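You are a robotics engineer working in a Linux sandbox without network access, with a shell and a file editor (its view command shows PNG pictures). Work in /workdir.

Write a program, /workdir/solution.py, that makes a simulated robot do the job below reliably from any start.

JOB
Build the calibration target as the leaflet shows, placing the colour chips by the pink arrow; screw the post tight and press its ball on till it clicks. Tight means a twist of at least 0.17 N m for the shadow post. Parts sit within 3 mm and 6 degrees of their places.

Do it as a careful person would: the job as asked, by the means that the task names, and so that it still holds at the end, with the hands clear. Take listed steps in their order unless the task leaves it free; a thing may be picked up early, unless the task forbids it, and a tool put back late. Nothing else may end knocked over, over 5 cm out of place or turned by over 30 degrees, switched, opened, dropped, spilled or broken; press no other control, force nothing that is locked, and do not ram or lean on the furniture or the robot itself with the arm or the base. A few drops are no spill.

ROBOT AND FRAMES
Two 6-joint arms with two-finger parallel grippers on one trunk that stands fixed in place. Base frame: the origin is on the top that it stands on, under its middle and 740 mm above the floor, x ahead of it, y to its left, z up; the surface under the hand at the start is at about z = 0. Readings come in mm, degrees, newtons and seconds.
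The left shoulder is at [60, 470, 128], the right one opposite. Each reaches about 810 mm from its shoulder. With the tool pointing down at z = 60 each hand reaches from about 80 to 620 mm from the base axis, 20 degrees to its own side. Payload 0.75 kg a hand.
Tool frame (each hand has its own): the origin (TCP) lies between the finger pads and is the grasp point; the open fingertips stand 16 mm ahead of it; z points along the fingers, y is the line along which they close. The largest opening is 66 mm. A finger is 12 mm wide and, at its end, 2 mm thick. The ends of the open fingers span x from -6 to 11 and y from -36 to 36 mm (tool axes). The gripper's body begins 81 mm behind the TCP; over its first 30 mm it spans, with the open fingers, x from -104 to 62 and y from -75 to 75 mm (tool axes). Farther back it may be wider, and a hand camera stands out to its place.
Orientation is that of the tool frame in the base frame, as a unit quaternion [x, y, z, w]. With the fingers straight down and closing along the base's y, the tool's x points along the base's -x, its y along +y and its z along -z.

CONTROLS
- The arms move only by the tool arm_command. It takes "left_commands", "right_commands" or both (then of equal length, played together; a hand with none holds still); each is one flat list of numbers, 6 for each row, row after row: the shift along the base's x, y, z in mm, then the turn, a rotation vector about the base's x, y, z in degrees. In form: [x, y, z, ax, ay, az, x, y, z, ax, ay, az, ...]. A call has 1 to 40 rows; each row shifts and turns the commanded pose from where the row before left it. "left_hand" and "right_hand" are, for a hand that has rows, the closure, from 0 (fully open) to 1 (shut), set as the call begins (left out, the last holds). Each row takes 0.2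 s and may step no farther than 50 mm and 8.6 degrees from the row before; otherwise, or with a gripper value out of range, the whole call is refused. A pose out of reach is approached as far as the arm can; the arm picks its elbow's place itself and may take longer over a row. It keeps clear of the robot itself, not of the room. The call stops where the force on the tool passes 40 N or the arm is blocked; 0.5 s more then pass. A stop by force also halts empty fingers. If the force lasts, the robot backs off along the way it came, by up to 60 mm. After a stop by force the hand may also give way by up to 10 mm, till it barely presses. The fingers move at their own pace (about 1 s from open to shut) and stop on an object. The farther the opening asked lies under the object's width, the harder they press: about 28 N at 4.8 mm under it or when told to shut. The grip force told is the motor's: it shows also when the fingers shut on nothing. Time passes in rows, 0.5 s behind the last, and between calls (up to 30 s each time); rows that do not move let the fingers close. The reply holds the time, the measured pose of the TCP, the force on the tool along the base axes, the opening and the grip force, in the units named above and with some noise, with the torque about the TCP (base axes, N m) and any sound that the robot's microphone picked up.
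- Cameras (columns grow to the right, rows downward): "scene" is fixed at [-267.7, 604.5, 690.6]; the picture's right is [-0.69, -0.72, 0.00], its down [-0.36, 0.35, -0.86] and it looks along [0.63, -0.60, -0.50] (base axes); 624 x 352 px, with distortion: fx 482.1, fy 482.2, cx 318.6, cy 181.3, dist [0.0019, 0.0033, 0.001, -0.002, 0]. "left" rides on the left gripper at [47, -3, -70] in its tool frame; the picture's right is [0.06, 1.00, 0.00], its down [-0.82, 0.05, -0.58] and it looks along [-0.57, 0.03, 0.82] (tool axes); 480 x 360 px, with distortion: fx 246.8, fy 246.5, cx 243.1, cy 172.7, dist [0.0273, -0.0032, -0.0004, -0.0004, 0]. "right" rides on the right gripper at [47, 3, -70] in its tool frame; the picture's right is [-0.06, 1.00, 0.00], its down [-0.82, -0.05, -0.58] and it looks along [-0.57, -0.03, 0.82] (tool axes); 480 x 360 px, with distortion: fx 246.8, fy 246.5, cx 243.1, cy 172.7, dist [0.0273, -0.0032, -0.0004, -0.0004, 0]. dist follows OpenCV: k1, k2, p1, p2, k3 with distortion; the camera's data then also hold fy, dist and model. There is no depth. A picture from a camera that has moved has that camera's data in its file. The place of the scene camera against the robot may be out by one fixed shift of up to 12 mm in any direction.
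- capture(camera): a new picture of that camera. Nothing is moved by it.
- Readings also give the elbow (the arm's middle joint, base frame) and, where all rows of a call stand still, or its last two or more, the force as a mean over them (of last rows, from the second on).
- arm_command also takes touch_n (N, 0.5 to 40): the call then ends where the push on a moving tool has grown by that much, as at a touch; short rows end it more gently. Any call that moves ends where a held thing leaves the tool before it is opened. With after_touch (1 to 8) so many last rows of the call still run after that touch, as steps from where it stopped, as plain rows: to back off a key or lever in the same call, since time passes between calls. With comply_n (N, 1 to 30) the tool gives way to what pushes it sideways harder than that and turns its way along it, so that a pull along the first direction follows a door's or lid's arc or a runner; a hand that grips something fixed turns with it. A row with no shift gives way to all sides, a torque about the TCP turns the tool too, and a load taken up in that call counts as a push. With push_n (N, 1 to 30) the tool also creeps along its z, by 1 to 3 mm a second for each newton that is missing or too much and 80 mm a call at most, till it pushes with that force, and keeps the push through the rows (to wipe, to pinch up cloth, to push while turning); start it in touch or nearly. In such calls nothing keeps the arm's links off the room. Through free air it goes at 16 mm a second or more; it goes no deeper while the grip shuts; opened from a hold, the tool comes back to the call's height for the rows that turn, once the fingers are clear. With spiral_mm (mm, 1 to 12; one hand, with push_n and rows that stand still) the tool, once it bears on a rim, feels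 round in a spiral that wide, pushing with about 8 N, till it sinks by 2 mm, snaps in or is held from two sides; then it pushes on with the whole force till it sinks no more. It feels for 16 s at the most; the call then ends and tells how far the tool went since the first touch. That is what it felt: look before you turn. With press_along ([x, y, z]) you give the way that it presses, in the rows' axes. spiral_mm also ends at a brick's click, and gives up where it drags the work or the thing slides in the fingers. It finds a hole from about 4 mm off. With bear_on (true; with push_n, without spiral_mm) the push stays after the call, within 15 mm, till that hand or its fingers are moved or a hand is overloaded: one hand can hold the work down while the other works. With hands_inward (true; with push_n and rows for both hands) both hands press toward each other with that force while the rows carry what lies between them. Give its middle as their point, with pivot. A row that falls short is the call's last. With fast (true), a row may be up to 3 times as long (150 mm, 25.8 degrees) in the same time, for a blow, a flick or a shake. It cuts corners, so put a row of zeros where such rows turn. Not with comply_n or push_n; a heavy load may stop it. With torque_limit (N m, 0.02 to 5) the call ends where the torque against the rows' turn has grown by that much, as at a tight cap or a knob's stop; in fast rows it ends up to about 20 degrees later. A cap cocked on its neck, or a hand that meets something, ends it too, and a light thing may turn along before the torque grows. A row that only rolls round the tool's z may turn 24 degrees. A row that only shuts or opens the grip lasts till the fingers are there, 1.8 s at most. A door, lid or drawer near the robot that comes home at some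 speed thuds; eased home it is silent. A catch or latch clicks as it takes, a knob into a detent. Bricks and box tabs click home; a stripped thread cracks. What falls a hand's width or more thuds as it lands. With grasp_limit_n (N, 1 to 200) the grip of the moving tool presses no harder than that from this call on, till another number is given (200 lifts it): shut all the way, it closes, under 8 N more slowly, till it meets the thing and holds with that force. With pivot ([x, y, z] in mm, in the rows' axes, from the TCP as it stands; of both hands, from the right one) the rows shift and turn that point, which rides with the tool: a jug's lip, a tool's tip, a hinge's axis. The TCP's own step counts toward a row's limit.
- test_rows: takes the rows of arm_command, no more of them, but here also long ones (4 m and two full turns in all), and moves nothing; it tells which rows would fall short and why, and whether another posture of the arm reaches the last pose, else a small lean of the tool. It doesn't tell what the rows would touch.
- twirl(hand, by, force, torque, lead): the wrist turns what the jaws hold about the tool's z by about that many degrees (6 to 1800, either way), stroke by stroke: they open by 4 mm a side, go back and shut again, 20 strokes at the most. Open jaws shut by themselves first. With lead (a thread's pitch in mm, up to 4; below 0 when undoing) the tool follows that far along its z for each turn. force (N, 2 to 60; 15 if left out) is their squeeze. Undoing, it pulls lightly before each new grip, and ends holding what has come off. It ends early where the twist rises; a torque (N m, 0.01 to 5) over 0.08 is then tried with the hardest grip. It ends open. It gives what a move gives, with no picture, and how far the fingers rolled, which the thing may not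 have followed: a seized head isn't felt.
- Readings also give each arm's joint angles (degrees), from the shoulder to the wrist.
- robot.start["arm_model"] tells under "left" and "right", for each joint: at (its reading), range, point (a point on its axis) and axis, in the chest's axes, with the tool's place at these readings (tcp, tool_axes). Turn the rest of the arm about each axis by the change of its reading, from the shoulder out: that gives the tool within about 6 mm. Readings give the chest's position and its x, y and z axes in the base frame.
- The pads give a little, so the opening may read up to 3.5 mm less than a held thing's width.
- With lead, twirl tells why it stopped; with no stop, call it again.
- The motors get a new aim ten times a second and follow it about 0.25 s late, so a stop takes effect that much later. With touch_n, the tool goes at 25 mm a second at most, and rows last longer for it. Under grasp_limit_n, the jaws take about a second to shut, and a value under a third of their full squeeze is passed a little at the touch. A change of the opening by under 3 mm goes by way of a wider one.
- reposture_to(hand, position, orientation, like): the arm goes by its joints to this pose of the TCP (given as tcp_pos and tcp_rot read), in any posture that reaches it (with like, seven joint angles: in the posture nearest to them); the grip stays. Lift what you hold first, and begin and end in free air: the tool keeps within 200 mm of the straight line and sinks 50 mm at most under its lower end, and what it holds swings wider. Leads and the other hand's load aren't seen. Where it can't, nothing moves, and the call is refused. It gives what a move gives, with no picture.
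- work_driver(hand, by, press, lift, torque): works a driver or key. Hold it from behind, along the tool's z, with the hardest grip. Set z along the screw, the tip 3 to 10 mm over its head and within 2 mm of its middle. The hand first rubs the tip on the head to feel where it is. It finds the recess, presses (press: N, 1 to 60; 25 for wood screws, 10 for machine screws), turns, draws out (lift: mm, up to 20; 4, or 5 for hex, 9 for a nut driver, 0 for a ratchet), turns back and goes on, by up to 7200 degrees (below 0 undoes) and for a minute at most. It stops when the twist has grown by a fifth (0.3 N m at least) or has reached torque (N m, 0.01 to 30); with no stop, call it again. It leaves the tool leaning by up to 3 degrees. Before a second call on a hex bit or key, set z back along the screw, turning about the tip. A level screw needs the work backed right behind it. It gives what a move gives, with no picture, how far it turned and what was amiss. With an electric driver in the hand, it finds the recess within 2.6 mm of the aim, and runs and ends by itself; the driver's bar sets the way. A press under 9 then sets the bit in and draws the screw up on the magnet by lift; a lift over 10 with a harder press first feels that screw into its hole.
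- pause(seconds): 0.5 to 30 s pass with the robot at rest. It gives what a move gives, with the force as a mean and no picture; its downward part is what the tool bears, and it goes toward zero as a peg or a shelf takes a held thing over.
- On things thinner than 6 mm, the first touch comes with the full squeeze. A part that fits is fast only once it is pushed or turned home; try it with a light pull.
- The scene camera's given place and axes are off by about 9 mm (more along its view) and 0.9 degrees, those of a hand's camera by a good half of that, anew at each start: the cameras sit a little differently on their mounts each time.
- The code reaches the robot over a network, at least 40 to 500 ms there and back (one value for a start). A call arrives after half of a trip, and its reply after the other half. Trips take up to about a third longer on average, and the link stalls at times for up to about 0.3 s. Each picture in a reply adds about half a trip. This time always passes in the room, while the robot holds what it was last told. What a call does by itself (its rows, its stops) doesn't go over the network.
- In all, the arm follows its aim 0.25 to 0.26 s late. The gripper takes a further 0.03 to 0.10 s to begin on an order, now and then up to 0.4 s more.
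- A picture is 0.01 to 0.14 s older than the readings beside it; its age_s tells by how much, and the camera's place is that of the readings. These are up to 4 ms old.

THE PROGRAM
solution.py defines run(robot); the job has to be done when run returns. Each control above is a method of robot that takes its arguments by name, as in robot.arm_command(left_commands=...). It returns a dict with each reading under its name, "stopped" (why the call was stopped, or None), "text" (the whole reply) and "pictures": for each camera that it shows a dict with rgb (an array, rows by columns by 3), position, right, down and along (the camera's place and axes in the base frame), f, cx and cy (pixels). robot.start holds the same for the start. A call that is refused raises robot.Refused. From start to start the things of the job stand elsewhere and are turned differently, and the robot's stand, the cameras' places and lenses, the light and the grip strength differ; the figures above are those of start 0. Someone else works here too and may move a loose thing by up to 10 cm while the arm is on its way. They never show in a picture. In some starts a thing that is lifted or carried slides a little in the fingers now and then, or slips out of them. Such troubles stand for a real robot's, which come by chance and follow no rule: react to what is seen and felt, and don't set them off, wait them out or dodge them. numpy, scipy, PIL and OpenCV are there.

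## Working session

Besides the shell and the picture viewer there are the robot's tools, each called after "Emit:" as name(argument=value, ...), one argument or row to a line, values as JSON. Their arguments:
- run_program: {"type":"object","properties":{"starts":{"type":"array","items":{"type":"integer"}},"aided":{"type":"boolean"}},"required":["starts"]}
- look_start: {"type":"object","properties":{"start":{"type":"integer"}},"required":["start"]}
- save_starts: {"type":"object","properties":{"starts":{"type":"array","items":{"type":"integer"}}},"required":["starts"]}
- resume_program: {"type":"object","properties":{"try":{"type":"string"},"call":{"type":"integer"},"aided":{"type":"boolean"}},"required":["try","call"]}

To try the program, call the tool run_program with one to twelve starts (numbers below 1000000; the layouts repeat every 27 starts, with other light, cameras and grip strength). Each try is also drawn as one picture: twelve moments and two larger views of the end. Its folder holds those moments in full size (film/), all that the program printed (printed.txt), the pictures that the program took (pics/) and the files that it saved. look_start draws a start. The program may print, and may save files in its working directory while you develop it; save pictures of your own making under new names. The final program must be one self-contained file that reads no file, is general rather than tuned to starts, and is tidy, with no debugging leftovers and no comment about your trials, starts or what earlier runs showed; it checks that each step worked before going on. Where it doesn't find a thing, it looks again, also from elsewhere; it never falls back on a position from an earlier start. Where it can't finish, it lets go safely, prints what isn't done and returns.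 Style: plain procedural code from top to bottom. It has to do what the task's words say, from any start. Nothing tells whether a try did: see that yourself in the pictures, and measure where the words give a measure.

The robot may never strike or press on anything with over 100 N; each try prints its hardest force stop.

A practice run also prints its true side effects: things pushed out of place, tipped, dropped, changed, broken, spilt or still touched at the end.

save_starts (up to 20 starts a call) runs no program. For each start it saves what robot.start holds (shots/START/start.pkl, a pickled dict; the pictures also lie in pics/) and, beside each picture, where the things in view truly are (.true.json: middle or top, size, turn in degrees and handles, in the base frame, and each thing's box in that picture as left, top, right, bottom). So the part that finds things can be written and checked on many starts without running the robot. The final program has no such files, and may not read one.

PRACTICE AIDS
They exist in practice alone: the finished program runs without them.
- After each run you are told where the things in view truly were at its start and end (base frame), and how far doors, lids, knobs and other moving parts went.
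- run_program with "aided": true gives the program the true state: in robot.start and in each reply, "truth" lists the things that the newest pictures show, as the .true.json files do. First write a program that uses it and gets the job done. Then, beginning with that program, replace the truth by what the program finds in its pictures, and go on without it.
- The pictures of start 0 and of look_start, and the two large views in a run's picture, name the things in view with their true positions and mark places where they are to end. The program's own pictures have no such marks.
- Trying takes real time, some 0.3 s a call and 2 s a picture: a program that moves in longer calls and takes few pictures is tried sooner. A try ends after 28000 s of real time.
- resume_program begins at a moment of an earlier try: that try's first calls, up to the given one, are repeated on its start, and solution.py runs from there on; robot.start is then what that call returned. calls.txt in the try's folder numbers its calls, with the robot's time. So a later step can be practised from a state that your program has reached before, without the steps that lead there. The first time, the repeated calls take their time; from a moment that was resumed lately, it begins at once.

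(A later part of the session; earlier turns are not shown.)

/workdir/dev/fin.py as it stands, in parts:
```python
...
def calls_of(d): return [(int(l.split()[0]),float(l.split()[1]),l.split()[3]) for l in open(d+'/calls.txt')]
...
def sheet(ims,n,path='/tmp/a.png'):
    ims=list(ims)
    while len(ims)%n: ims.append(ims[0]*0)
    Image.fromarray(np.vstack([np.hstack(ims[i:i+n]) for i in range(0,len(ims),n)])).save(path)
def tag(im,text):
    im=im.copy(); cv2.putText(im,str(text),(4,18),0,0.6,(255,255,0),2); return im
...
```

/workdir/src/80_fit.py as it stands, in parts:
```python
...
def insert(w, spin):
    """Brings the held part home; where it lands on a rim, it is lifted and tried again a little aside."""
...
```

Emit:
run_program(
  starts=[186,203,210,184,177,171,179,180,182,187,188,172],
)

```text
start 186: the program ran to its end; ended at 860 s after 427 calls; force stops 0; side effects: none; picture: runs/049_start186/film.png
truly, at the start (base frame, mm): target plate middle [360.0, -187.0, 30.0], turned -90.0 degrees; black target ring middle [292.0, -494.0, 17.0], turned 81.0 degrees; grey target ring middle [392.0, -518.0, 14.0], turned -79.0 degrees; white target ring middle [263.0, -386.0, 17.0], turned -143.0 degrees; red colour chip middle [486.0, 15.0, 19.0], turned -73.0 degrees; orange colour chip middle [408.0, 11.0, 19.0], turned -140.0 degrees; yellow colour chip middle [273.0, 60.0, 14.0], turned -127.0 degrees; green colour chip middle [430.0, -47.0, 19.0], turned -70.0 degrees; blue colour chip middle [323.0, -43.0, 19.0], turned 4.0 degrees; purple colour chip middle [217.0, -71.0, 19.0], turned -176.0 degrees; shadow post middle [493.0, -463.0, 42.0], turned -4.0 degrees; post ball middle [484.0, -333.0, 20.0], turned 59.0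 degrees; blue t-shirt middle [508.0, 408.0, 39.0], its own corners (two of the hem, then the upper outer ends) [[569.0, 434.0, 5.0], [518.0, 386.0, 5.0], [401.0, 419.0, 5.0], [484.0, 448.0, 5.0]], the middle of its top edge [492.0, 429.0, 82.0], 17% lying open; laundry basket middle [490.0, 288.0, 38.0], turned -180.0 degrees; orange t-shirt middle [480.0, 189.0, 39.0], its own corners (two of the hem, then the upper outer ends) [[475.0, 108.0, 6.0], [457.0, 184.0, 5.0], [578.0, 206.0, 5.0], [407.0, 128.0, 7.0]], the middle of its top edge [533.0, 281.0, 6.0], 17% lying open; target kit board middle [360.0, -232.0, 8.0], turned -90.0 degrees
truly, at the end (base frame, mm): target plate middle [360.0, -187.0, 30.0], turned -90.0 degrees; black target ring middle [360.0, -188.0, 32.0], turned 140.0 degrees; grey target ring middle [360.0, -187.0, 33.0], turned 40.0 degrees; white target ring middle [359.0, -188.0, 33.0], turned -113.0 degrees; red colour chip middle [420.0, -187.0, 35.0], turned 180.0 degrees; orange colour chip middle [329.0, -239.0, 35.0], turned -120.0 degrees; yellow colour chip middle [330.0, -136.0, 35.0], turned -150.0 degrees; green colour chip middle [390.0, -239.0, 35.0], turned -60.0 degrees; blue colour chip middle [390.0, -135.0, 35.0], turned -30.0 degrees; purple colour chip middle [300.0, -187.0, 35.0], turned 180.0 degrees; shadow post middle [360.0, -187.0, 70.0], turned -106.0 degrees; post ball middle [360.0, -187.0, 105.0], turned 43.0 degrees; target kit board middle [360.0, -232.0, 8.0], turned -90.0 degrees; blue t-shirt middle [508.0, 408.0, 39.0], its own corners (two of the hem, then the upper outer ends) [[569.0, 434.0, 5.0], [518.0, 386.0, 5.0], [401.0, 419.0, 5.0], [484.0, 448.0, 5.0]], the middle of its top edge [492.0,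 429.0, 82.0], 17% lying open; leaflet middle [626.0, -200.0, 133.0], turned -91.0 degrees; laundry basket middle [490.0, 288.0, 38.0], turned -180.0 degrees
The calibration target is built; the post was tightened with 0.28 N m.

start 203: the program ran to its end; ended at 522 s after 274 calls; force stops 0; side effects: none; picture: runs/049_start203/film.png
truly, at the start (base frame, mm): target plate middle [180.0, -245.0, 26.0], turned 24.0 degrees; black target ring middle [460.0, -144.0, 17.0], turned -7.0 degrees; grey target ring middle [486.0, -299.0, 17.0], turned -32.0 degrees; white target ring middle [399.0, -413.0, 17.0], turned 159.0 degrees; red colour chip middle [397.0, -27.0, 19.0], turned 82.0 degrees; orange colour chip middle [350.0, 13.0, 19.0], turned -105.0 degrees; yellow colour chip middle [308.0, 1.0, 19.0], turned -169.0 degrees; green colour chip middle [500.0, -104.0, 19.0], turned 78.0 degrees; blue colour chip middle [349.0, -47.0, 19.0], turned -97.0 degrees; purple colour chip middle [279.0, -83.0, 19.0], turned -166.0 degrees; shadow post middle [372.0, -178.0, 42.0], turned 142.0 degrees; post ball middle [412.0, -314.0, 20.0], turned -158.0 degrees; blue t-shirt middle [508.0, 408.0, 39.0], its own corners (two of the hem, then the upper outer ends) [[569.0, 434.0, 5.0], [518.0, 386.0, 5.0], [401.0, 419.0, 5.0], [484.0, 448.0, 5.0]], the middle of its top edge [492.0, 429.0, 82.0], 17% lying open; laundry basket middle [490.0, 288.0, 38.0], turned -180.0 degrees; orange t-shirt middle [480.0, 189.0, 39.0], its own corners (two of the hem, then the upper outer ends) [[475.0, 108.0, 6.0], [457.0, 184.0, 5.0], [578.0, 206.0, 5.0], [407.0, 128.0, 7.0]], the middle of its top edge [533.0, 281.0, 6.0], 17% lying open; target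 kit board middle [356.0, -232.0, 8.0], turned -91.0 degrees
truly, at the end (base frame, mm): target plate middle [180.0, -245.0, 26.0], turned 24.0 degrees; black target ring middle [180.0, -244.0, 28.0], turned -30.0 degrees; grey target ring middle [179.0, -244.0, 28.0], turned 35.0 degrees; white target ring middle [179.0, -244.0, 28.0], turned -148.0 degrees; red colour chip middle [156.0, -190.0, 28.0], turned 115.0 degrees; orange colour chip middle [240.0, -251.0, 35.0], turned -96.0 degrees; yellow colour chip middle [145.0, -293.0, 28.0], turned 144.0 degrees; green colour chip middle [500.0, -104.0, 19.0], turned 78.0 degrees; blue colour chip middle [120.0, -238.0, 25.0], turned -96.0 degrees; purple colour chip middle [204.0, -300.0, 33.0], turned -157.0 degrees; shadow post middle [372.0, -178.0, 42.0], turned 142.0 degrees; post ball middle [412.0, -314.0, 20.0], turned -158.0 degrees; leaflet middle [630.0, -188.0, 133.0], turned -90.0 degrees; blue t-shirt middle [508.0, 408.0, 39.0], its own corners (two of the hem, then the upper outer ends) [[569.0, 434.0, 5.0], [518.0, 386.0, 5.0], [401.0, 419.0, 5.0], [484.0, 448.0, 5.0]], the middle of its top edge [492.0, 429.0, 82.0], 17% lying open; target kit board middle [356.0, -232.0, 8.0], turned -91.0 degrees; laundry basket middle [490.0, 288.0, 38.0], turned -180.0 degrees
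Mishap: the hand cannot get at the green chip
Mishap: the hand cannot get at the green chip
Mishap: the hand cannot get at the green chip
Mishap: the hand cannot get at the green chip
Mishap: the hand cannot get at the green chip
Mishap: the hand cannot get at the green chip
Mishap: the hand cannot get at the green chip
Mishap: the hand cannot get at the green chip
Mishap: the hand cannot get at the green chip
Mishap: the hand cannot get at the green chip
Mishap: the hand cannot get at the green chip
Mishap: the hand cannot get at the green chip
Not done: the green chip is not fitted, the post is not fitted, the ball is not fitted, the post is not tight

start 210: the program ran to its end; ended at 878 s after 461 calls; force stops 0; side effects: none; picture: runs/049_start210/film.png
truly, at the start (base frame, mm): target plate middle [214.0, -204.0, 30.0], turned 24.0 degrees; black target ring middle [474.0, -490.0, 17.0], turned -123.0 degrees; grey target ring middle [439.0, -174.0, 17.0], turned -72.0 degrees; white target ring middle [211.0, -375.0, 17.0], turned 25.0 degrees; red colour chip middle [421.0, 2.0, 19.0], turned -82.0 degrees; orange colour chip middle [314.0, 84.0, 9.0], turned 130.0 degrees; yellow colour chip middle [242.0, 100.0, 9.0], turned 138.0 degrees; green colour chip middle [398.0, -53.0, 19.0], turned -61.0 degrees; blue colour chip middle [302.0, -63.0, 19.0], turned 46.0 degrees; purple colour chip middle [184.0, -35.0, 11.0], turned 112.0 degrees; shadow post middle [232.0, -464.0, 42.0], turned 17.0 degrees; post ball middle [363.0, -540.0, 10.0], turned -63.0 degrees; blue t-shirt middle [508.0, 408.0, 39.0], its own corners (two of the hem, then the upper outer ends) [[569.0, 433.0, 5.0], [518.0, 386.0, 5.0], [401.0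, 419.0, 5.0], [484.0, 448.0, 5.0]], the middle of its top edge [492.0, 428.0, 82.0], 17% lying open; laundry basket middle [490.0, 287.0, 38.0], turned -180.0 degrees; target kit board middle [350.0, -243.0, 8.0], turned -90.0 degrees; orange t-shirt middle [480.0, 189.0, 39.0], its own corners (two of the hem, then the upper outer ends) [[475.0, 108.0, 6.0], [457.0, 184.0, 5.0], [578.0, 205.0, 5.0], [407.0, 128.0, 7.0]], the middle of its top edge [533.0, 281.0, 6.0], 17% lying open
truly, at the end (base frame, mm): target plate middle [214.0, -204.0, 30.0], turned 24.0 degrees; black target ring middle [214.0, -203.0, 32.0], turned -3.0 degrees; grey target ring middle [214.0, -203.0, 33.0], turned -48.0 degrees; white target ring middle [213.0, -203.0, 33.0], turned 48.0 degrees; red colour chip middle [190.0, -149.0, 35.0], turned -156.0 degrees; orange colour chip middle [274.0, -209.0, 35.0], turned -5.0 degrees; yellow colour chip middle [179.0, -253.0, 35.0], turned 144.0 degrees; green colour chip middle [249.0, -155.0, 35.0], turned -36.0 degrees; blue colour chip middle [154.0, -197.0, 35.0], turned 84.0 degrees; purple colour chip middle [239.0, -258.0, 35.0], turned -156.0 degrees; shadow post middle [214.0, -204.0, 70.0], turned -149.0 degrees; post ball middle [214.0, -204.0, 105.0], turned 80.0 degrees; blue t-shirt middle [508.0, 408.0, 39.0], its own corners (two of the hem, then the upper outer ends) [[569.0, 433.0, 5.0], [518.0, 386.0, 5.0], [401.0, 419.0, 5.0], [484.0, 448.0, 5.0]], the middle of its top edge [492.0, 428.0, 82.0], 17% lying open; target kit board middle [350.0, -243.0, 8.0], turned -90.0 degrees; laundry basket middle [490.0, 287.0, 38.0], turned -180.0 degrees; orange t-shirt middle [480.0, 189.0, 39.0], its own corners (two of the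 hem, then the upper outer ends) [[475.0, 108.0, 6.0], [457.0, 184.0, 5.0], [578.0, 205.0, 5.0], [407.0, 128.0, 7.0]], the middle of its top edge [533.0, 281.0, 6.0], 17% lying open
Mishap: the yellow chip has been moved
The calibration target is built; the post was tightened with 0.29 N m.

start 184: the program ran to its end; ended at 807 s after 448 calls; force stops 0; side effects: none; picture: runs/049_start184/film.png
truly, at the start (base frame, mm): target plate middle [209.0, -203.0, 28.0], turned -132.0 degrees; black target ring middle [203.0, -447.0, 13.0], turned 129.0 degrees; grey target ring middle [369.0, -393.0, 17.0], turned 61.0 degrees; white target ring middle [475.0, -434.0, 17.0], turned 69.0 degrees; red colour chip middle [447.0, 18.0, 19.0], turned -160.0 degrees; orange colour chip middle [385.0, 39.0, 19.0], turned 134.0 degrees; yellow colour chip middle [265.0, 85.0, 9.0], turned 99.0 degrees; green colour chip middle [438.0, -99.0, 19.0], turned -85.0 degrees; blue colour chip middle [358.0, -24.0, 19.0], turned 1.0 degrees; purple colour chip middle [187.0, -36.0, 11.0], turned -39.0 degrees; shadow post middle [416.0, -532.0, 32.0], turned 19.0 degrees; post ball middle [213.0, -352.0, 20.0], turned -70.0 degrees; blue t-shirt middle [508.0, 408.0, 39.0], its own corners (two of the hem, then the upper outer ends) [[569.0, 434.0, 5.0], [518.0, 386.0, 5.0], [401.0, 419.0, 5.0], [484.0, 448.0, 5.0]], the middle of its top edge [492.0, 429.0, 82.0], 17% lying open; laundry basket middle [490.0, 288.0, 38.0], turned -180.0 degrees; orange t-shirt middle [480.0, 189.0, 39.0], its own corners (two of the hem, then the upper outer ends) [[475.0, 108.0, 6.0], [457.0, 184.0, 5.0], [578.0, 206.0, 5.0], [407.0, 128.0, 7.0]], the middle of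 its top edge [533.0, 281.0, 6.0], 17% lying open; target kit board middle [360.0, -232.0, 8.0], turned -90.0 degrees
truly, at the end (base frame, mm): target plate middle [208.0, -203.0, 28.0], turned -131.0 degrees; black target ring middle [208.0, -203.0, 31.0], turned -137.0 degrees; grey target ring middle [209.0, -203.0, 31.0], turned 110.0 degrees; white target ring middle [210.0, -202.0, 31.0], turned 87.0 degrees; red colour chip middle [252.0, -243.0, 37.0], turned -131.0 degrees; orange colour chip middle [151.0, -222.0, 27.0], turned -161.0 degrees; yellow colour chip middle [219.0, -144.0, 34.0], turned 79.0 degrees; green colour chip middle [196.0, -262.0, 31.0], turned -11.0 degrees; blue colour chip middle [264.0, -184.0, 39.0], turned 19.0 degrees; purple colour chip middle [163.0, -163.0, 28.0], turned -41.0 degrees; shadow post middle [204.0, -203.0, 68.0], turned -69.0 degrees; post ball middle [200.0, -203.0, 103.0], turned -38.0 degrees; blue t-shirt middle [508.0, 408.0, 39.0], its own corners (two of the hem, then the upper outer ends) [[569.0, 434.0, 5.0], [518.0, 386.0, 5.0], [401.0, 419.0, 5.0], [484.0, 448.0, 5.0]], the middle of its top edge [492.0, 429.0, 82.0], 17% lying open; target kit board middle [360.0, -232.0, 8.0], turned -90.0 degrees; laundry basket middle [490.0, 288.0, 38.0], turned -180.0 degrees; orange t-shirt middle [480.0, 189.0, 39.0], its own corners (two of the hem, then the upper outer ends) [[475.0, 108.0, 6.0], [457.0, 184.0, 5.0], [578.0, 206.0, 5.0], [407.0, 128.0, 7.0]], the middle of its top edge [533.0, 281.0, 6.0], 17% lying open
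Mishap: the fingers did not close on the blue chip
The calibration target is built; the post was tightened with 0.27 N m.

start 177: the program ran to its end; ended at 782 s after 438 calls; force stops 0; side effects: none; picture: runs/049_start177/film.png
truly, at the start (base frame, mm): target plate middle [360.0, -187.0, 30.0], turned -90.0 degrees; black target ring middle [498.0, -453.0, 17.0], turned -86.0 degrees; grey target ring middle [205.0, -162.0, 15.0], turned -47.0 degrees; white target ring middle [322.0, -401.0, 17.0], turned -20.0 degrees; red colour chip middle [505.0, 15.0, 19.0], turned 5.0 degrees; orange colour chip middle [389.0, -29.0, 19.0], turned 101.0 degrees; yellow colour chip middle [309.0, 4.0, 19.0], turned -69.0 degrees; green colour chip middle [430.0, -47.0, 19.0], turned -70.0 degrees; blue colour chip middle [350.0, -47.0, 19.0], turned -96.0 degrees; purple colour chip middle [270.0, -47.0, 19.0], turned -79.0 degrees; shadow post middle [245.0, -448.0, 42.0], turned 126.0 degrees; post ball middle [392.0, -499.0, 20.0], turned 14.0 degrees; blue t-shirt middle [508.0, 408.0, 39.0], its own corners (two of the hem, then the upper outer ends) [[569.0, 433.0, 5.0], [518.0, 386.0, 5.0], [401.0, 419.0, 5.0], [484.0, 448.0, 5.0]], the middle of its top edge [492.0, 428.0, 82.0], 17% lying open; laundry basket middle [490.0, 287.0, 38.0], turned -180.0 degrees; target kit board middle [360.0, -232.0, 8.0], turned -90.0 degrees; orange t-shirt middle [480.0, 189.0, 39.0], its own corners (two of the hem, then the upper outer ends) [[475.0, 108.0, 6.0], [457.0, 184.0, 5.0], [578.0, 205.0, 5.0], [407.0, 128.0, 7.0]], the middle of its top edge [533.0, 281.0, 6.0], 17% lying open
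truly, at the end (base frame, mm): target plate middle [360.0, -187.0, 30.0], turned -90.0 degrees; black target ring middle [360.0, -187.0, 32.0], turned 12.0 degrees; grey target ring middle [360.0, -187.0, 33.0], turned 180.0 degrees; white target ring middle [361.0, -186.0, 33.0], turned 10.0 degrees; red colour chip middle [420.0, -187.0, 35.0], turned -89.0 degrees; orange colour chip middle [330.0, -239.0, 35.0], turned 150.0 degrees; yellow colour chip middle [330.0, -135.0, 35.0], turned -61.0 degrees; green colour chip middle [390.0, -239.0, 35.0], turned -60.0 degrees; blue colour chip middle [390.0, -135.0, 35.0], turned -120.0 degrees; purple colour chip middle [300.0, -187.0, 35.0], turned -90.0 degrees; shadow post middle [360.0, -187.0, 70.0], turned -70.0 degrees; post ball middle [360.0, -187.0, 105.0], turned 73.0 degrees; target kit board middle [360.0, -232.0, 8.0], turned -90.0 degrees; leaflet middle [630.0, -188.0, 133.0], turned -90.0 degrees; blue t-shirt middle [508.0, 408.0, 39.0], its own corners (two of the hem, then the upper outer ends) [[569.0, 433.0, 5.0], [518.0, 386.0, 5.0], [401.0, 419.0, 5.0], [484.0, 448.0, 5.0]], the middle of its top edge [492.0, 428.0, 82.0], 17% lying open; laundry basket middle [490.0, 287.0, 38.0], turned -180.0 degrees
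Mishap: the post has been moved
The calibration target is built; the post was tightened with 0.28 N m.

start 171: the program ran to its end; ended at 946 s after 429 calls; force stops 0; side effects: none; picture: runs/049_start171/film.png
truly, at the start (base frame, mm): target plate middle [357.0, -202.0, 30.0], turned -90.0 degrees; black target ring middle [248.0, -472.0, 17.0], turned -97.0 degrees; grey target ring middle [298.0, -381.0, 17.0], turned 21.0 degrees; white target ring middle [468.0, -420.0, 17.0], turned -22.0 degrees; red colour chip middle [482.0, 28.0, 19.0], turned -96.0 degrees; orange colour chip middle [305.0, 112.0, 9.0], turned -168.0 degrees; yellow colour chip middle [241.0, 73.0, 9.0], turned 50.0 degrees; green colour chip middle [460.0, -48.0, 19.0], turned -12.0 degrees; blue colour chip middle [374.0, 5.0, 19.0], turned 126.0 degrees; purple colour chip middle [199.0, -42.0, 15.0], turned 136.0 degrees; shadow post middle [211.0, -390.0, 42.0], turned 73.0 degrees; post ball middle [173.0, -145.0, 10.0], turned 92.0 degrees; blue t-shirt middle [508.0, 408.0, 39.0], its own corners (two of the hem, then the upper outer ends) [[569.0, 434.0, 5.0], [518.0, 386.0, 5.0], [401.0, 419.0, 5.0], [484.0, 448.0, 5.0]], the middle of its top edge [492.0, 429.0, 82.0], 17% lying open; laundry basket middle [490.0, 288.0, 38.0], turned -180.0 degrees; orange t-shirt middle [480.0, 189.0, 39.0], its own corners (two of the hem, then the upper outer ends) [[475.0, 108.0, 6.0], [457.0, 184.0, 5.0], [578.0, 206.0, 5.0], [407.0, 128.0, 7.0]], the middle of its top edge [533.0, 281.0, 6.0], 17% lying open; target kit board middle [357.0, -247.0, 8.0], turned -90.0 degrees
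truly, at the end (base frame, mm): target plate middle [357.0, -202.0, 30.0], turned -90.0 degrees; black target ring middle [357.0, -202.0, 32.0], turned -53.0 degrees; grey target ring middle [357.0, -202.0, 33.0], turned 51.0 degrees; white target ring middle [357.0, -202.0, 33.0], turned -23.0 degrees; red colour chip middle [417.0, -202.0, 35.0], turned 90.0 degrees; orange colour chip middle [327.0, -254.0, 35.0], turned 150.0 degrees; yellow colour chip middle [327.0, -150.0, 35.0], turned 30.0 degrees; green colour chip middle [386.0, -254.0, 35.0], turned -60.0 degrees; blue colour chip middle [387.0, -151.0, 35.0], turned 60.0 degrees; purple colour chip middle [297.0, -202.0, 35.0], turned -179.0 degrees; shadow post middle [357.0, -202.0, 70.0], turned 168.0 degrees; post ball middle [357.0, -202.0, 105.0], turned 62.0 degrees; target kit board middle [357.0, -247.0, 8.0], turned -90.0 degrees; blue t-shirt middle [508.0, 408.0, 39.0], its own corners (two of the hem, then the upper outer ends) [[569.0, 434.0, 5.0], [518.0, 386.0, 5.0], [401.0, 419.0, 5.0], [484.0, 448.0, 5.0]], the middle of its top edge [492.0, 429.0, 82.0], 17% lying open; leaflet middle [628.0, -228.0, 133.0], turned -91.0 degrees; laundry basket middle [490.0, 288.0, 38.0], turned -180.0 degrees
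The calibration target is built; the post was tightened with 0.28 N m.

start 179: the program ran to its end; ended at 964 s after 487 calls; force stops 0; side effects: none; picture: runs/049_start179/film.png
truly, at the start (base frame, mm): target plate middle [360.0, -187.0, 30.0], turned -90.0 degrees; black target ring middle [327.0, -540.0, 7.0], turned 112.0 degrees; grey target ring middle [281.0, -354.0, 17.0], turned 131.0 degrees; white target ring middle [189.0, -312.0, 12.0], turned -61.0 degrees; red colour chip middle [426.0, 33.0, 19.0], turned -83.0 degrees; orange colour chip middle [350.0, 13.0, 19.0], turned -104.0 degrees; yellow colour chip middle [226.0, 68.0, 11.0], turned -116.0 degrees; green colour chip middle [430.0, -47.0, 19.0], turned -70.0 degrees; blue colour chip middle [375.0, -35.0, 19.0], turned 5.0 degrees; purple colour chip middle [335.0, -27.0, 19.0], turned -83.0 degrees; shadow post middle [352.0, -398.0, 42.0], turned 138.0 degrees; post ball middle [280.0, -442.0, 20.0], turned 83.0 degrees; target kit board middle [360.0, -232.0, 8.0], turned -90.0 degrees; orange t-shirt middle [480.0, 189.0, 39.0], its own corners (two of the hem, then the upper outer ends) [[475.0, 108.0, 6.0], [457.0, 184.0, 5.0], [578.0, 206.0, 5.0], [407.0, 128.0, 7.0]], the middle of its top edge [533.0, 281.0, 6.0], 17% lying open; leaflet middle [630.0, -188.0, 133.0], turned -90.0 degrees; laundry basket middle [490.0, 288.0, 38.0], turned -180.0 degrees
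truly, at the end (base frame, mm): target plate middle [360.0, -187.0, 30.0], turned -90.0 degrees; black target ring middle [360.0, -187.0, 32.0], turned -144.0 degrees; grey target ring middle [359.0, -187.0, 33.0], turned 146.0 degrees; white target ring middle [358.0, -187.0, 33.0], turned -13.0 degrees; red colour chip middle [420.0, -187.0, 35.0], turned 0.0 degrees; orange colour chip middle [330.0, -238.0, 35.0], turned -120.0 degrees; yellow colour chip middle [330.0, -135.0, 35.0], turned -60.0 degrees; green colour chip middle [390.0, -239.0, 35.0], turned -60.0 degrees; blue colour chip middle [390.0, -135.0, 35.0], turned -30.0 degrees; purple colour chip middle [300.0, -187.0, 35.0], turned -90.0 degrees; shadow post middle [360.0, -187.0, 70.0], turned -51.0 degrees; post ball middle [360.0, -187.0, 105.0], turned 125.0 degrees; target kit board middle [360.0, -232.0, 8.0], turned -90.0 degrees; leaflet middle [630.0, -188.0, 133.0], turned -90.0 degrees; blue t-shirt middle [508.0, 408.0, 39.0], its own corners (two of the hem, then the upper outer ends) [[569.0, 434.0, 5.0], [518.0, 386.0, 5.0], [401.0, 419.0, 5.0], [484.0, 448.0, 5.0]], the middle of its top edge [492.0, 429.0, 82.0], 17% lying open; laundry basket middle [490.0, 288.0, 38.0], turned -180.0 degrees
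Mishap: the fingers met something on their way to the red chip
Mishap: the ball has been moved
The calibration target is built; the post was tightened with 0.27 N m.

start 180: the program ran to its end; ended at 804 s after 418 calls; force stops 0; side effects: none; picture: runs/049_start180/film.png
truly, at the start (base frame, mm): target plate middle [355.0, -188.0, 30.0], turned -90.0 degrees; black target ring middle [199.0, -292.0, 14.0], turned -24.0 degrees; grey target ring middle [305.0, -507.0, 17.0], turned 162.0 degrees; white target ring middle [272.0, -347.0, 17.0], turned -77.0 degrees; red colour chip middle [425.0, 35.0, 19.0], turned 106.0 degrees; orange colour chip middle [347.0, 36.0, 19.0], turned -132.0 degrees; yellow colour chip middle [230.0, 73.0, 11.0], turned -116.0 degrees; green colour chip middle [426.0, -48.0, 19.0], turned -70.0 degrees; blue colour chip middle [237.0, -44.0, 19.0], turned -110.0 degrees; purple colour chip middle [168.0, -5.0, 9.0], turned -158.0 degrees; shadow post middle [486.0, -384.0, 42.0], turned -64.0 degrees; post ball middle [455.0, -508.0, 20.0], turned -72.0 degrees; orange t-shirt middle [480.0, 189.0, 39.0], its own corners (two of the hem, then the upper outer ends) [[475.0, 108.0, 6.0], [457.0, 184.0, 5.0], [578.0, 206.0, 5.0], [407.0, 128.0, 7.0]], the middle of its top edge [533.0, 281.0, 6.0], 17% lying open; target kit board middle [355.0, -233.0, 8.0], turned -90.0 degrees; leaflet middle [623.0, -166.0, 133.0], turned -91.0 degrees; laundry basket middle [490.0, 288.0, 38.0], turned -180.0 degrees
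truly, at the end (base frame, mm): target plate middle [355.0, -188.0, 30.0], turned -90.0 degrees; black target ring middle [356.0, -188.0, 32.0], turned -156.0 degrees; grey target ring middle [356.0, -188.0, 33.0], turned -138.0 degrees; white target ring middle [355.0, -188.0, 33.0], turned -63.0 degrees; red colour chip middle [415.0, -189.0, 35.0], turned -90.0 degrees; orange colour chip middle [326.0, -240.0, 35.0], turned -121.0 degrees; yellow colour chip middle [325.0, -136.0, 35.0], turned -61.0 degrees; green colour chip middle [385.0, -240.0, 35.0], turned -61.0 degrees; blue colour chip middle [386.0, -137.0, 35.0], turned -120.0 degrees; purple colour chip middle [296.0, -188.0, 35.0], turned 180.0 degrees; shadow post middle [355.0, -188.0, 70.0], turned 27.0 degrees; post ball middle [355.0, -188.0, 105.0], turned -29.0 degrees; target kit board middle [355.0, -233.0, 8.0], turned -90.0 degrees; leaflet middle [623.0, -166.0, 133.0], turned -91.0 degrees; blue t-shirt middle [508.0, 408.0, 39.0], its own corners (two of the hem, then the upper outer ends) [[569.0, 434.0, 5.0], [518.0, 386.0, 5.0], [401.0, 419.0, 5.0], [484.0, 448.0, 5.0]], the middle of its top edge [492.0, 429.0, 82.0], 17% lying open; laundry basket middle [490.0, 288.0, 38.0], turned -180.0 degrees
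The calibration target is built; the post was tightened with 0.35 N m.

start 182: the program ran to its end; ended at 730 s after 411 calls; force stops 0; side effects: none; picture: runs/049_start182/film.png
truly, at the start (base frame, mm): target plate middle [309.0, -217.0, 30.0], turned -88.0 degrees; black target ring middle [322.0, -402.0, 17.0], turned -175.0 degrees; grey target ring middle [245.0, -469.0, 17.0], turned -57.0 degrees; white target ring middle [402.0, -495.0, 17.0], turned 26.0 degrees; red colour chip middle [430.0, 13.0, 19.0], turned -82.0 degrees; orange colour chip middle [350.0, 13.0, 19.0], turned -104.0 degrees; yellow colour chip middle [308.0, 36.0, 19.0], turned -179.0 degrees; green colour chip middle [388.0, -3.0, 19.0], turned 179.0 degrees; blue colour chip middle [350.0, -47.0, 19.0], turned -96.0 degrees; purple colour chip middle [178.0, -13.0, 9.0], turned -129.0 degrees; shadow post middle [461.0, -328.0, 42.0], turned -42.0 degrees; post ball middle [469.0, -430.0, 20.0], turned 58.0 degrees; blue t-shirt middle [508.0, 408.0, 39.0], its own corners (two of the hem, then the upper outer ends) [[569.0, 434.0, 5.0], [518.0, 386.0, 5.0], [401.0, 419.0, 5.0], [484.0, 448.0, 5.0]], the middle of its top edge [492.0, 429.0, 82.0], 17% lying open; target kit board middle [360.0, -232.0, 8.0], turned -90.0 degrees; laundry basket middle [490.0, 288.0, 38.0], turned -180.0 degrees; orange t-shirt middle [480.0, 189.0, 39.0], its own corners (two of the hem, then the upper outer ends) [[475.0, 108.0, 6.0], [457.0, 184.0, 5.0], [578.0, 206.0, 5.0], [407.0, 128.0, 7.0]], the middle of its top edge [533.0, 281.0, 6.0], 17% lying open
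truly, at the end (base frame, mm): target plate middle [309.0, -217.0, 30.0], turned -88.0 degrees; black target ring middle [309.0, -216.0, 32.0], turned -145.0 degrees; grey target ring middle [309.0, -216.0, 33.0], turned -10.0 degrees; white target ring middle [308.0, -216.0, 33.0], turned 74.0 degrees; red colour chip middle [369.0, -215.0, 35.0], turned 2.0 degrees; orange colour chip middle [282.0, -270.0, 35.0], turned -118.0 degrees; yellow colour chip middle [278.0, -166.0, 35.0], turned 122.0 degrees; green colour chip middle [341.0, -267.0, 35.0], turned 122.0 degrees; blue colour chip middle [337.0, -164.0, 35.0], turned -117.0 degrees; purple colour chip middle [249.0, -219.0, 35.0], turned -178.0 degrees; shadow post middle [309.0, -217.0, 70.0], turned 102.0 degrees; post ball middle [309.0, -217.0, 105.0], turned 61.0 degrees; target kit board middle [360.0, -232.0, 8.0], turned -90.0 degrees; leaflet middle [630.0, -188.0, 133.0], turned -90.0 degrees; blue t-shirt middle [508.0, 408.0, 39.0], its own corners (two of the hem, then the upper outer ends) [[569.0, 434.0, 5.0], [518.0, 386.0, 5.0], [401.0, 419.0, 5.0], [484.0, 448.0, 5.0]], the middle of its top edge [492.0, 429.0, 82.0], 17% lying open; laundry basket middle [490.0, 288.0, 38.0], turned -180.0 degrees
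Mishap: the yellow chip has been moved
The calibration target is built; the post was tightened with 0.27 N m.

start 187: the program ran to its end; ended at 698 s after 398 calls; force stops 0; side effects: none; picture: runs/049_start187/film.png
truly, at the start (base frame, mm): target plate middle [360.0, -187.0, 30.0], turned -90.0 degrees; black target ring middle [469.0, -351.0, 17.0], turned -152.0 degrees; grey target ring middle [174.0, -297.0, 7.0], turned 153.0 degrees; white target ring middle [397.0, -370.0, 17.0], turned 1.0 degrees; red colour chip middle [403.0, 22.0, 19.0], turned 111.0 degrees; orange colour chip middle [312.0, -4.0, 19.0], turned 129.0 degrees; yellow colour chip middle [294.0, 45.0, 19.0], turned 178.0 degrees; green colour chip middle [457.0, -31.0, 19.0], turned 147.0 degrees; blue colour chip middle [350.0, -47.0, 19.0], turned -96.0 degrees; purple colour chip middle [191.0, -46.0, 9.0], turned -42.0 degrees; shadow post middle [254.0, -502.0, 42.0], turned 145.0 degrees; post ball middle [217.0, -399.0, 20.0], turned 13.0 degrees; target kit board middle [360.0, -232.0, 8.0], turned -90.0 degrees; orange t-shirt middle [480.0, 189.0, 39.0], its own corners (two of the hem, then the upper outer ends) [[475.0, 108.0, 6.0], [457.0, 184.0, 5.0], [578.0, 206.0, 5.0], [407.0, 128.0, 7.0]], the middle of its top edge [533.0, 281.0, 6.0], 17% lying open; leaflet middle [630.0, -188.0, 133.0], turned -90.0 degrees; laundry basket middle [490.0, 288.0, 38.0], turned -180.0 degrees
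truly, at the end (base frame, mm): target plate middle [360.0, -187.0, 30.0], turned -90.0 degrees; black target ring middle [361.0, -187.0, 32.0], turned -150.0 degrees; grey target ring middle [361.0, -186.0, 33.0], turned 152.0 degrees; white target ring middle [362.0, -186.0, 33.0], turned 31.0 degrees; red colour chip middle [420.0, -187.0, 35.0], turned 90.0 degrees; orange colour chip middle [331.0, -239.0, 35.0], turned 150.0 degrees; yellow colour chip middle [330.0, -134.0, 35.0], turned 120.0 degrees; green colour chip middle [390.0, -239.0, 35.0], turned 120.0 degrees; blue colour chip middle [390.0, -135.0, 35.0], turned -120.0 degrees; purple colour chip middle [300.0, -187.0, 35.0], turned 0.0 degrees; shadow post middle [360.0, -187.0, 70.0], turned -14.0 degrees; post ball middle [360.0, -187.0, 105.0], turned 29.0 degrees; target kit board middle [360.0, -232.0, 8.0], turned -90.0 degrees; blue t-shirt middle [508.0, 408.0, 39.0], its own corners (two of the hem, then the upper outer ends) [[569.0, 434.0, 5.0], [518.0, 386.0, 5.0], [401.0, 419.0, 5.0], [484.0, 448.0, 5.0]], the middle of its top edge [492.0, 429.0, 82.0], 17% lying open; leaflet middle [630.0, -188.0, 133.0], turned -90.0 degrees; laundry basket middle [490.0, 288.0, 38.0], turned -180.0 degrees
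The calibration target is built; the post was tightened with 0.27 N m.

start 188: the program ran to its end; ended at 777 s after 423 calls; force stops 0; side effects: none; picture: runs/049_start188/film.png
truly, at the start (base frame, mm): target plate middle [360.0, -187.0, 30.0], turned -90.0 degrees; black target ring middle [214.0, -277.0, 17.0], turned 67.0 degrees; grey target ring middle [249.0, -506.0, 17.0], turned 131.0 degrees; white target ring middle [507.0, -479.0, 17.0], turned 48.0 degrees; red colour chip middle [433.0, -31.0, 19.0], turned 32.0 degrees; orange colour chip middle [360.0, 26.0, 19.0], turned 96.0 degrees; yellow colour chip middle [294.0, 62.0, 13.0], turned 70.0 degrees; green colour chip middle [507.0, -75.0, 19.0], turned 21.0 degrees; blue colour chip middle [350.0, -47.0, 19.0], turned -96.0 degrees; purple colour chip middle [270.0, -47.0, 19.0], turned -79.0 degrees; shadow post middle [196.0, -345.0, 32.0], turned -60.0 degrees; post ball middle [396.0, -501.0, 20.0], turned 60.0 degrees; target kit board middle [360.0, -232.0, 8.0], turned -90.0 degrees; orange t-shirt middle [480.0, 189.0, 39.0], its own corners (two of the hem, then the upper outer ends) [[475.0, 108.0, 6.0], [457.0, 184.0, 5.0], [578.0, 205.0, 5.0], [407.0, 128.0, 7.0]], the middle of its top edge [533.0, 281.0, 6.0], 17% lying open; leaflet middle [630.0, -188.0, 133.0], turned -90.0 degrees; laundry basket middle [490.0, 287.0, 38.0], turned -180.0 degrees
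truly, at the end (base frame, mm): target plate middle [360.0, -187.0, 30.0], turned -90.0 degrees; black target ring middle [359.0, -188.0, 32.0], turned 53.0 degrees; grey target ring middle [359.0, -188.0, 33.0], turned -169.0 degrees; white target ring middle [358.0, -188.0, 33.0], turned -72.0 degrees; red colour chip middle [420.0, -187.0, 35.0], turned 0.0 degrees; orange colour chip middle [330.0, -239.0, 35.0], turned 60.0 degrees; yellow colour chip middle [330.0, -136.0, 35.0], turned 120.0 degrees; green colour chip middle [389.0, -239.0, 35.0], turned -150.0 degrees; blue colour chip middle [390.0, -135.0, 35.0], turned -119.0 degrees; purple colour chip middle [300.0, -188.0, 35.0], turned -90.0 degrees; shadow post middle [360.0, -187.0, 70.0], turned 121.0 degrees; post ball middle [360.0, -187.0, 105.0], turned 105.0 degrees; target kit board middle [360.0, -232.0, 8.0], turned -90.0 degrees; blue t-shirt middle [508.0, 408.0, 39.0], its own corners (two of the hem, then the upper outer ends) [[569.0, 433.0, 5.0], [518.0, 386.0, 5.0], [401.0, 419.0, 5.0], [484.0, 448.0, 5.0]], the middle of its top edge [492.0, 428.0, 82.0], 17% lying open; leaflet middle [630.0, -188.0, 133.0], turned -90.0 degrees; laundry basket middle [490.0, 287.0, 38.0], turned -180.0 degrees
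The calibration target is built; the post was tightened with 0.28 N m.

start 172: the program ran to its end; ended at 856 s after 478 calls; force stops 0; side effects: none; picture: runs/049_start172/film.png
truly, at the start (base frame, mm): target plate middle [360.0, -187.0, 30.0], turned -90.0 degrees; black target ring middle [305.0, -446.0, 17.0], turned -48.0 degrees; grey target ring middle [478.0, -467.0, 17.0], turned 45.0 degrees; white target ring middle [216.0, -457.0, 17.0], turned 15.0 degrees; red colour chip middle [436.0, 42.0, 19.0], turned 79.0 degrees; orange colour chip middle [302.0, 58.0, 14.0], turned -50.0 degrees; yellow colour chip middle [232.0, 24.0, 19.0], turned 27.0 degrees; green colour chip middle [426.0, -26.0, 19.0], turned 81.0 degrees; blue colour chip middle [248.0, -38.0, 19.0], turned -19.0 degrees; purple colour chip middle [176.0, -61.0, 9.0], turned 41.0 degrees; shadow post middle [281.0, -493.0, 42.0], turned 177.0 degrees; post ball middle [444.0, -398.0, 20.0], turned 34.0 degrees; blue t-shirt middle [508.0, 408.0, 39.0], its own corners (two of the hem, then the upper outer ends) [[569.0, 434.0, 5.0], [518.0, 386.0, 5.0], [401.0, 419.0, 5.0], [484.0, 448.0, 5.0]], the middle of its top edge [492.0, 429.0, 82.0], 17% lying open; target kit board middle [360.0, -232.0, 8.0], turned -90.0 degrees; laundry basket middle [490.0, 288.0, 38.0], turned -180.0 degrees; orange t-shirt middle [480.0, 189.0, 39.0], its own corners (two of the hem, then the upper outer ends) [[475.0, 108.0, 6.0], [457.0, 184.0, 5.0], [578.0, 206.0, 5.0], [407.0, 128.0, 7.0]], the middle of its top edge [533.0, 281.0, 6.0], 17% lying open
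truly, at the end (base frame, mm): target plate middle [359.0, -188.0, 30.0], turned -90.0 degrees; black target ring middle [360.0, -188.0, 32.0], turned -19.0 degrees; grey target ring middle [360.0, -188.0, 33.0], turned 149.0 degrees; white target ring middle [360.0, -188.0, 33.0], turned 59.0 degrees; red colour chip middle [420.0, -188.0, 35.0], turned -180.0 degrees; orange colour chip middle [329.0, -240.0, 35.0], turned 150.0 degrees; yellow colour chip middle [329.0, -136.0, 35.0], turned -60.0 degrees; green colour chip middle [390.0, -240.0, 35.0], turned 30.0 degrees; blue colour chip middle [390.0, -136.0, 35.0], turned -30.0 degrees; purple colour chip middle [299.0, -188.0, 35.0], turned 0.0 degrees; shadow post middle [359.0, -188.0, 70.0], turned 18.0 degrees; post ball middle [359.0, -188.0, 105.0], turned 63.0 degrees; target kit board middle [360.0, -232.0, 8.0], turned -90.0 degrees; leaflet middle [630.0, -188.0, 133.0], turned -90.0 degrees; blue t-shirt middle [508.0, 408.0, 39.0], its own corners (two of the hem, then the upper outer ends) [[569.0, 434.0, 5.0], [518.0, 386.0, 5.0], [401.0, 419.0, 5.0], [484.0, 448.0, 5.0]], the middle of its top edge [492.0, 429.0, 82.0], 17% lying open; laundry basket middle [490.0, 288.0, 38.0], turned -180.0 degrees
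Mishap: the yellow chip has been moved
The calibration target is built; the post was tightened with 0.29 N m.
```

```bash
cd /workdir; sed -n 1,86p src/50_search.py; sed -n '/^def hand_points/,/^def rate_grasps/p' src/60_grasp.py; sed -n '/^def choose_grasp/,/^def choose_rest/p' src/60_grasp.py
```

```text
# ---------------------------------------------------------------- what stands on the table

def find_board(w, views):
    """The blue-grey board as a pose and half sizes, with its x away from the robot."""
    points = table_grid(2.0, BOARD_TOP)
    blueness = mosaic(views, [np.log((view["colour"] + 5) / w["white"]) @ [-1, 0, 1] for view in views], points)
    mask = cv2.morphologyEx(np.uint8(cv2.GaussianBlur(blueness, (0, 0), 1) > 0.055), cv2.MORPH_OPEN, np.ones((17, 17)))
    contours = cv2.findContours(mask, cv2.RETR_EXTERNAL, cv2.CHAIN_APPROX_SIMPLE)[0]
    if not contours:
        raise Mishap("the kit's board was not found")
    cells = max(contours, key=cv2.contourArea)[:, 0]
    middle, _, angle = cv2.minAreaRect(np.float32(points[cells[:, 1], cells[:, 0], :2]))
    rough = yawed((angle + 45) % 90 - 45, [*middle, BOARD_TOP])
    rows = []
    for side, (out, length) in enumerate([BOARD_HALF, BOARD_HALF[::-1]] * 2):
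        axes = turn([0, 0, 90 * side])
        rows.append(edge_rows(grid([out], np.linspace(-length, length, 22)[1:-1], [0]).reshape(-1, 3) @ axes.T,
                              axes[:, 1], axes[:, 0], 0))
    w["board"] = fit_outline(views, rough, lambda eye: np.vstack(rows), [10, 10, 0.1, 0.01, 0.01, 2], (9, 6, 4, 3))[0]


def box_distance(local, half):
    beyond = np.abs(local) - half
    return norm(np.maximum(beyond, 0), axis=-1) + np.minimum(beyond.max(-1), 0)


def cylinder_distance(local, radius, bottom, top):
    flat = np.stack([norm(local[..., :2], axis=-1), local[..., 2] - (bottom + top) / 2], -1)
    return box_distance(flat, [radius, (top - bottom) / 2])


def beyond_plate(local):
    return (local @ (circle(6) @ turn([0, 0, 30])).T).max(-1) - PLATE_APOTHEM


def surface(w, points):
    """The height at which a part would lie at some points: on the table, the board, the plate or the post."""
    on_board = box_distance(apply(inv(w["board"]), points)[..., :2], BOARD_HALF) < 0
    local = apply(inv(w["plate"]), points)
    on_frames = [box_distance(apply(inv(pocket(index)), local)[..., :2], 15) < 0 for index in range(6)]
    height = FRAME_HEIGHT * np.any(on_frames, 0)
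    for name in w["placed"]:
        if name in RINGS or name == "post":
            radius, top = (BALL_RADIUS, SEATS["ball"] - HALF_HEIGHT["ball"]) if name == "post" else (RINGS[name][0], 13)
            height = np.maximum(height, top * (norm(local[..., :2], axis=-1) < radius))
    return np.where(beyond_plate(local) < 0, points[..., 2] - local[..., 2] + height, on_board * BOARD_TOP)


def room_distance(w, points):
    """Distance to the leaflet behind the board, the basket beside it and the robot's own stands."""
    local = apply(inv(w["board"]), points) - [0, 0, -BOARD_TOP]
    leaflet = (BOARD_HALF[0] + 18 - local[..., 0]) * 0.89 + local[..., 2] * 0.45
    basket = box_distance(local - [135, BOARD_HALF[1] + 240, 0], [150, 220, 76])
    laundry = box_distance(local - [135, BOARD_HALF[1] + 240, 0], [90, 165, 135])
    from_shoulder = points - w["arm"]["points"][0] * [1, 1, 0]
    return np.min([leaflet, basket, laundry, cylinder_distance(from_shoulder, 95, -20, 15),
                   cylinder_distance(from_shoulder, 85, 0, 220), cylinder_distance(points, 50, 0, 600)], axis=0)


def part_distance(name, place, points):
    local = apply(inv(place), points)
    if name == "ball":
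        return norm(local, axis=-1) - BALL_RADIUS
    if name == "post":
        return np.min([cylinder_distance(local, *section) for section in POST_SECTIONS], axis=0)
    return cylinder_distance(local, RINGS[name][0], -6.5, 6.5) if name in RINGS else box_distance(local, [11, 11, 8.5])


def ground_distance(w, points):
    """Distance from points to the table, the board or the plate."""
    local = apply(inv(w["plate"]), points)
    beyond = beyond_plate(local)
    frames = np.maximum(np.maximum(beyond + 3, 44 - norm(local[..., :2], axis=-1)), local[..., 2] - FRAME_HEIGHT)
    on_board = apply(inv(w["board"]), points)
    return np.min([points[..., 2], box_distance(on_board + 20 * UP, [*BOARD_HALF, 20]),
                   cylinder_distance(on_board - BOARD_PIN, 3.5, 0, 6), np.maximum(beyond, local[..., 2]), frames,
                   cylinder_distance(local, 4, 0, STUD_HEIGHT)], axis=0)


def clearance(w, points):
    """Distance from points to the nearest thing that is not in the hand."""
    return np.min([ground_distance(w, points), room_distance(w, points) - 3]
                  + [part_distance(name, place, points) - 1 for name, place in w["parts"].items()], axis=0)

def hand_points(gap):
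    """Points that span the hand in the tool frame: fingers, body, bracket, camera and wrist."""
    blade = [((min(-6, -1.1 - 0.36 * back), 9 + 0.2 * back, 4), (0, 2.5 + 0.43 * back, 2 + (back > 10)),
              (FINGERTIP - back, 0, 1)) for back in (0, 4, 9, 15, 22, 30, 39, 48, 58, 69)]
    root = [((-22, 25, 4), (5, 40, 4), (-65, -50, 2))]
    body = [((-35, 35, 4), (-78, 78, 11), (-110, -81, 2)), ((-104, 62, 11), (-30, 30, 5), (-110, -81, 2)),
            ((-130, 60, 6), (-35, 35, 3), (-150, -125, 2)), ((30, 68, 3), (-24, 24, 4), (-85, -58, 2)),
            ((-45, 45, 3), (-45, 45, 3), (-260, -180, 3))]
    finger, rest = (np.vstack([grid(*[np.linspace(*span) for span in block]).reshape(-1, 3) for block in blocks])
                    for blocks in (blade + root, body))
    return np.vstack(on_both_fingers(finger, gap) + [rest])


def carried(tools, points):
    return points @ tools[:, :3, :3].transpose(0, 2, 1) + tools[:, None, :3, 3]


def backed_off(tool, distance):
    return tool @ shift(0, 0, -distance)


def opening(name, spare):
    return min(width_of(name) + spare, MAX_GAP)


def rate_poses(w, tools, gap, ways=(), least=1.0):
    """A cost for each tool pose with its ways out; infinite where it is out of reach or too tight."""
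    tools, cost, points = np.array(tools), np.zeros(len(tools)), hand_points(gap)
    margin = np.clip((FINGERTIP - points[:, 2]) / 8, 0, 6)
    for way in (np.zeros(3), *ways):
        usable = np.isfinite(cost)
        if not usable.any():
            break
        moved = tools.copy()
        moved[:, :3, 3] += way
        joints, room = reach(w, moved[usable])
        spare = clearance(w, carried(moved[usable], points)) - margin
        crowding = (np.maximum(7 - spare, 0) ** 2).sum(1) / 400
        rating = np.maximum(15 - room, 0) / 15 + np.abs(joints[:, 5]) / 500 + crowding
        cost[usable] += np.where((room > 2) & (spare.min(1) > least), rating, np.inf)
    return cost


def rate_grasps(w, tools, gap, least=1.0):
def choose_grasp(w, name, failed):
    """Gives the best grasp as (the part's turn, pitch, gap), or None; one that allows fitting at once comes first.

    The turn is one of the part's symmetries, or for a chip also a skew that the closing fingers take out.
    Tool poses like those that have failed are shunned.
    """
    w, best = grounded(w, name), (np.inf, None)
    place, steepest = w["parts"][name], FITTING_PITCH[kind_of(name)]
    styles = [(size / 10 + 4 * (size > steepest) + skew ** 2 / 100 + narrowness, size, skew, spare, least)
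              for size in np.arange(0, 181, 7.5) for skew in ((0, 10, 19, 28) if kind_of(name) == "chip" else (0,))
              for spare, least, narrowness in ((16, 1, 0), (8, 1, 3), (8, TIGHTEST, 15))]
    for penalty, size, skew, spare, least in sorted(styles):
        if penalty >= best[0]:
            break
        options = [(pose(turn(place[2, :3] * angle)) @ symmetry, pitch) for angle in {skew, -skew}
                   for symmetry in symmetries_of(name) for pitch in {size, -size}]
        tools = np.array([place @ turned @ grip_pose(name, pitch) for turned, pitch in options])
        usable = np.flatnonzero((tools[:, 2, 2] < -0.64) & (np.abs(tools[:, 2, 1]) < 0.45))
        if len(usable):
            cost = rate_grasps(w, tools[usable], opening(name, spare), least)
            cost += penalty + 4 * np.abs(tools[usable, 2, 1])
            for tool in failed:
                cost += 3 * (np.abs(tools[usable] - tool) < pose(np.full((3, 3), 0.2), (15, 15, 15)))[:, :3].all((1, 2))
            if cost.min() < best[0]:
                best = (cost.min(), (*options[usable[cost.argmin()]], opening(name, spare)))
    return best[1]


def free_spots(w):
    """Open places on the board, within easy reach."""
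    points = apply(w["board"], grid(np.arange(-105, 106, 15), np.arange(-235, 236, 15), [0]))
    room = [beyond_plate(apply(inv(w["plate"]), points)), room_distance(w, points + 60 * UP) - 40]
    room.append(norm(points - apply(w["board"], BOARD_PIN), axis=-1) + 10)
    room += [norm(points[..., :2] - place[:2, 3], axis=-1) - width_of(name) / 2 for name, place in w["parts"].items()]
    radius = norm(points[..., :2] - w["arm"]["points"][0, :2], axis=-1)
    distance = norm(points[..., :2] - true_tool(w)[:2, 3], axis=-1)
    stretch = np.maximum(np.abs(radius - 370) - 60, 0)
    score = 200 + np.minimum(np.min(room, axis=0), 80) - 0.2 * stretch - 0.04 * distance
    return [spot for _, spot in peaks(score, points, 3, 60)]


def cradles(w):
    """Places on the table where the board's edge keeps a ball from rolling, with their x toward that edge."""
    return [w["board"] @ yawed(90 * side) @ shift(-half - BALL_RADIUS - 2, along, -BOARD_TOP)
            for side, (half, length) in enumerate([BOARD_HALF, BOARD_HALF[::-1]] * 2)
            for along in np.arange(30 - length, length - 25, 25)]


def choose_rest(w):
```

```bash
cd /workdir; python3 - <<'E'
import glob,os,sys
sys.path.insert(0,'dev')
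from fin import *
d='/workdir/runs/049_start203'
fs=sorted(glob.glob(d+'/pics/*_right.png'),key=lambda f:int(os.path.basename(f).split('_')[0]))
caps=[c for c in calls_of(d) if c[2]=='capture']; fs=fs[len(fs)-len(caps):]
sel=list(zip(fs,caps)); sel=sel[:8]+sel[-13:-11]+sel[-2:]
sheet([tag(cv2.resize(np.array(Image.open(f).convert('RGB')),(320,240),interpolation=cv2.INTER_AREA),f"{c[0]}") for f,c in sel],4)
E
```

```text
(no output)
```

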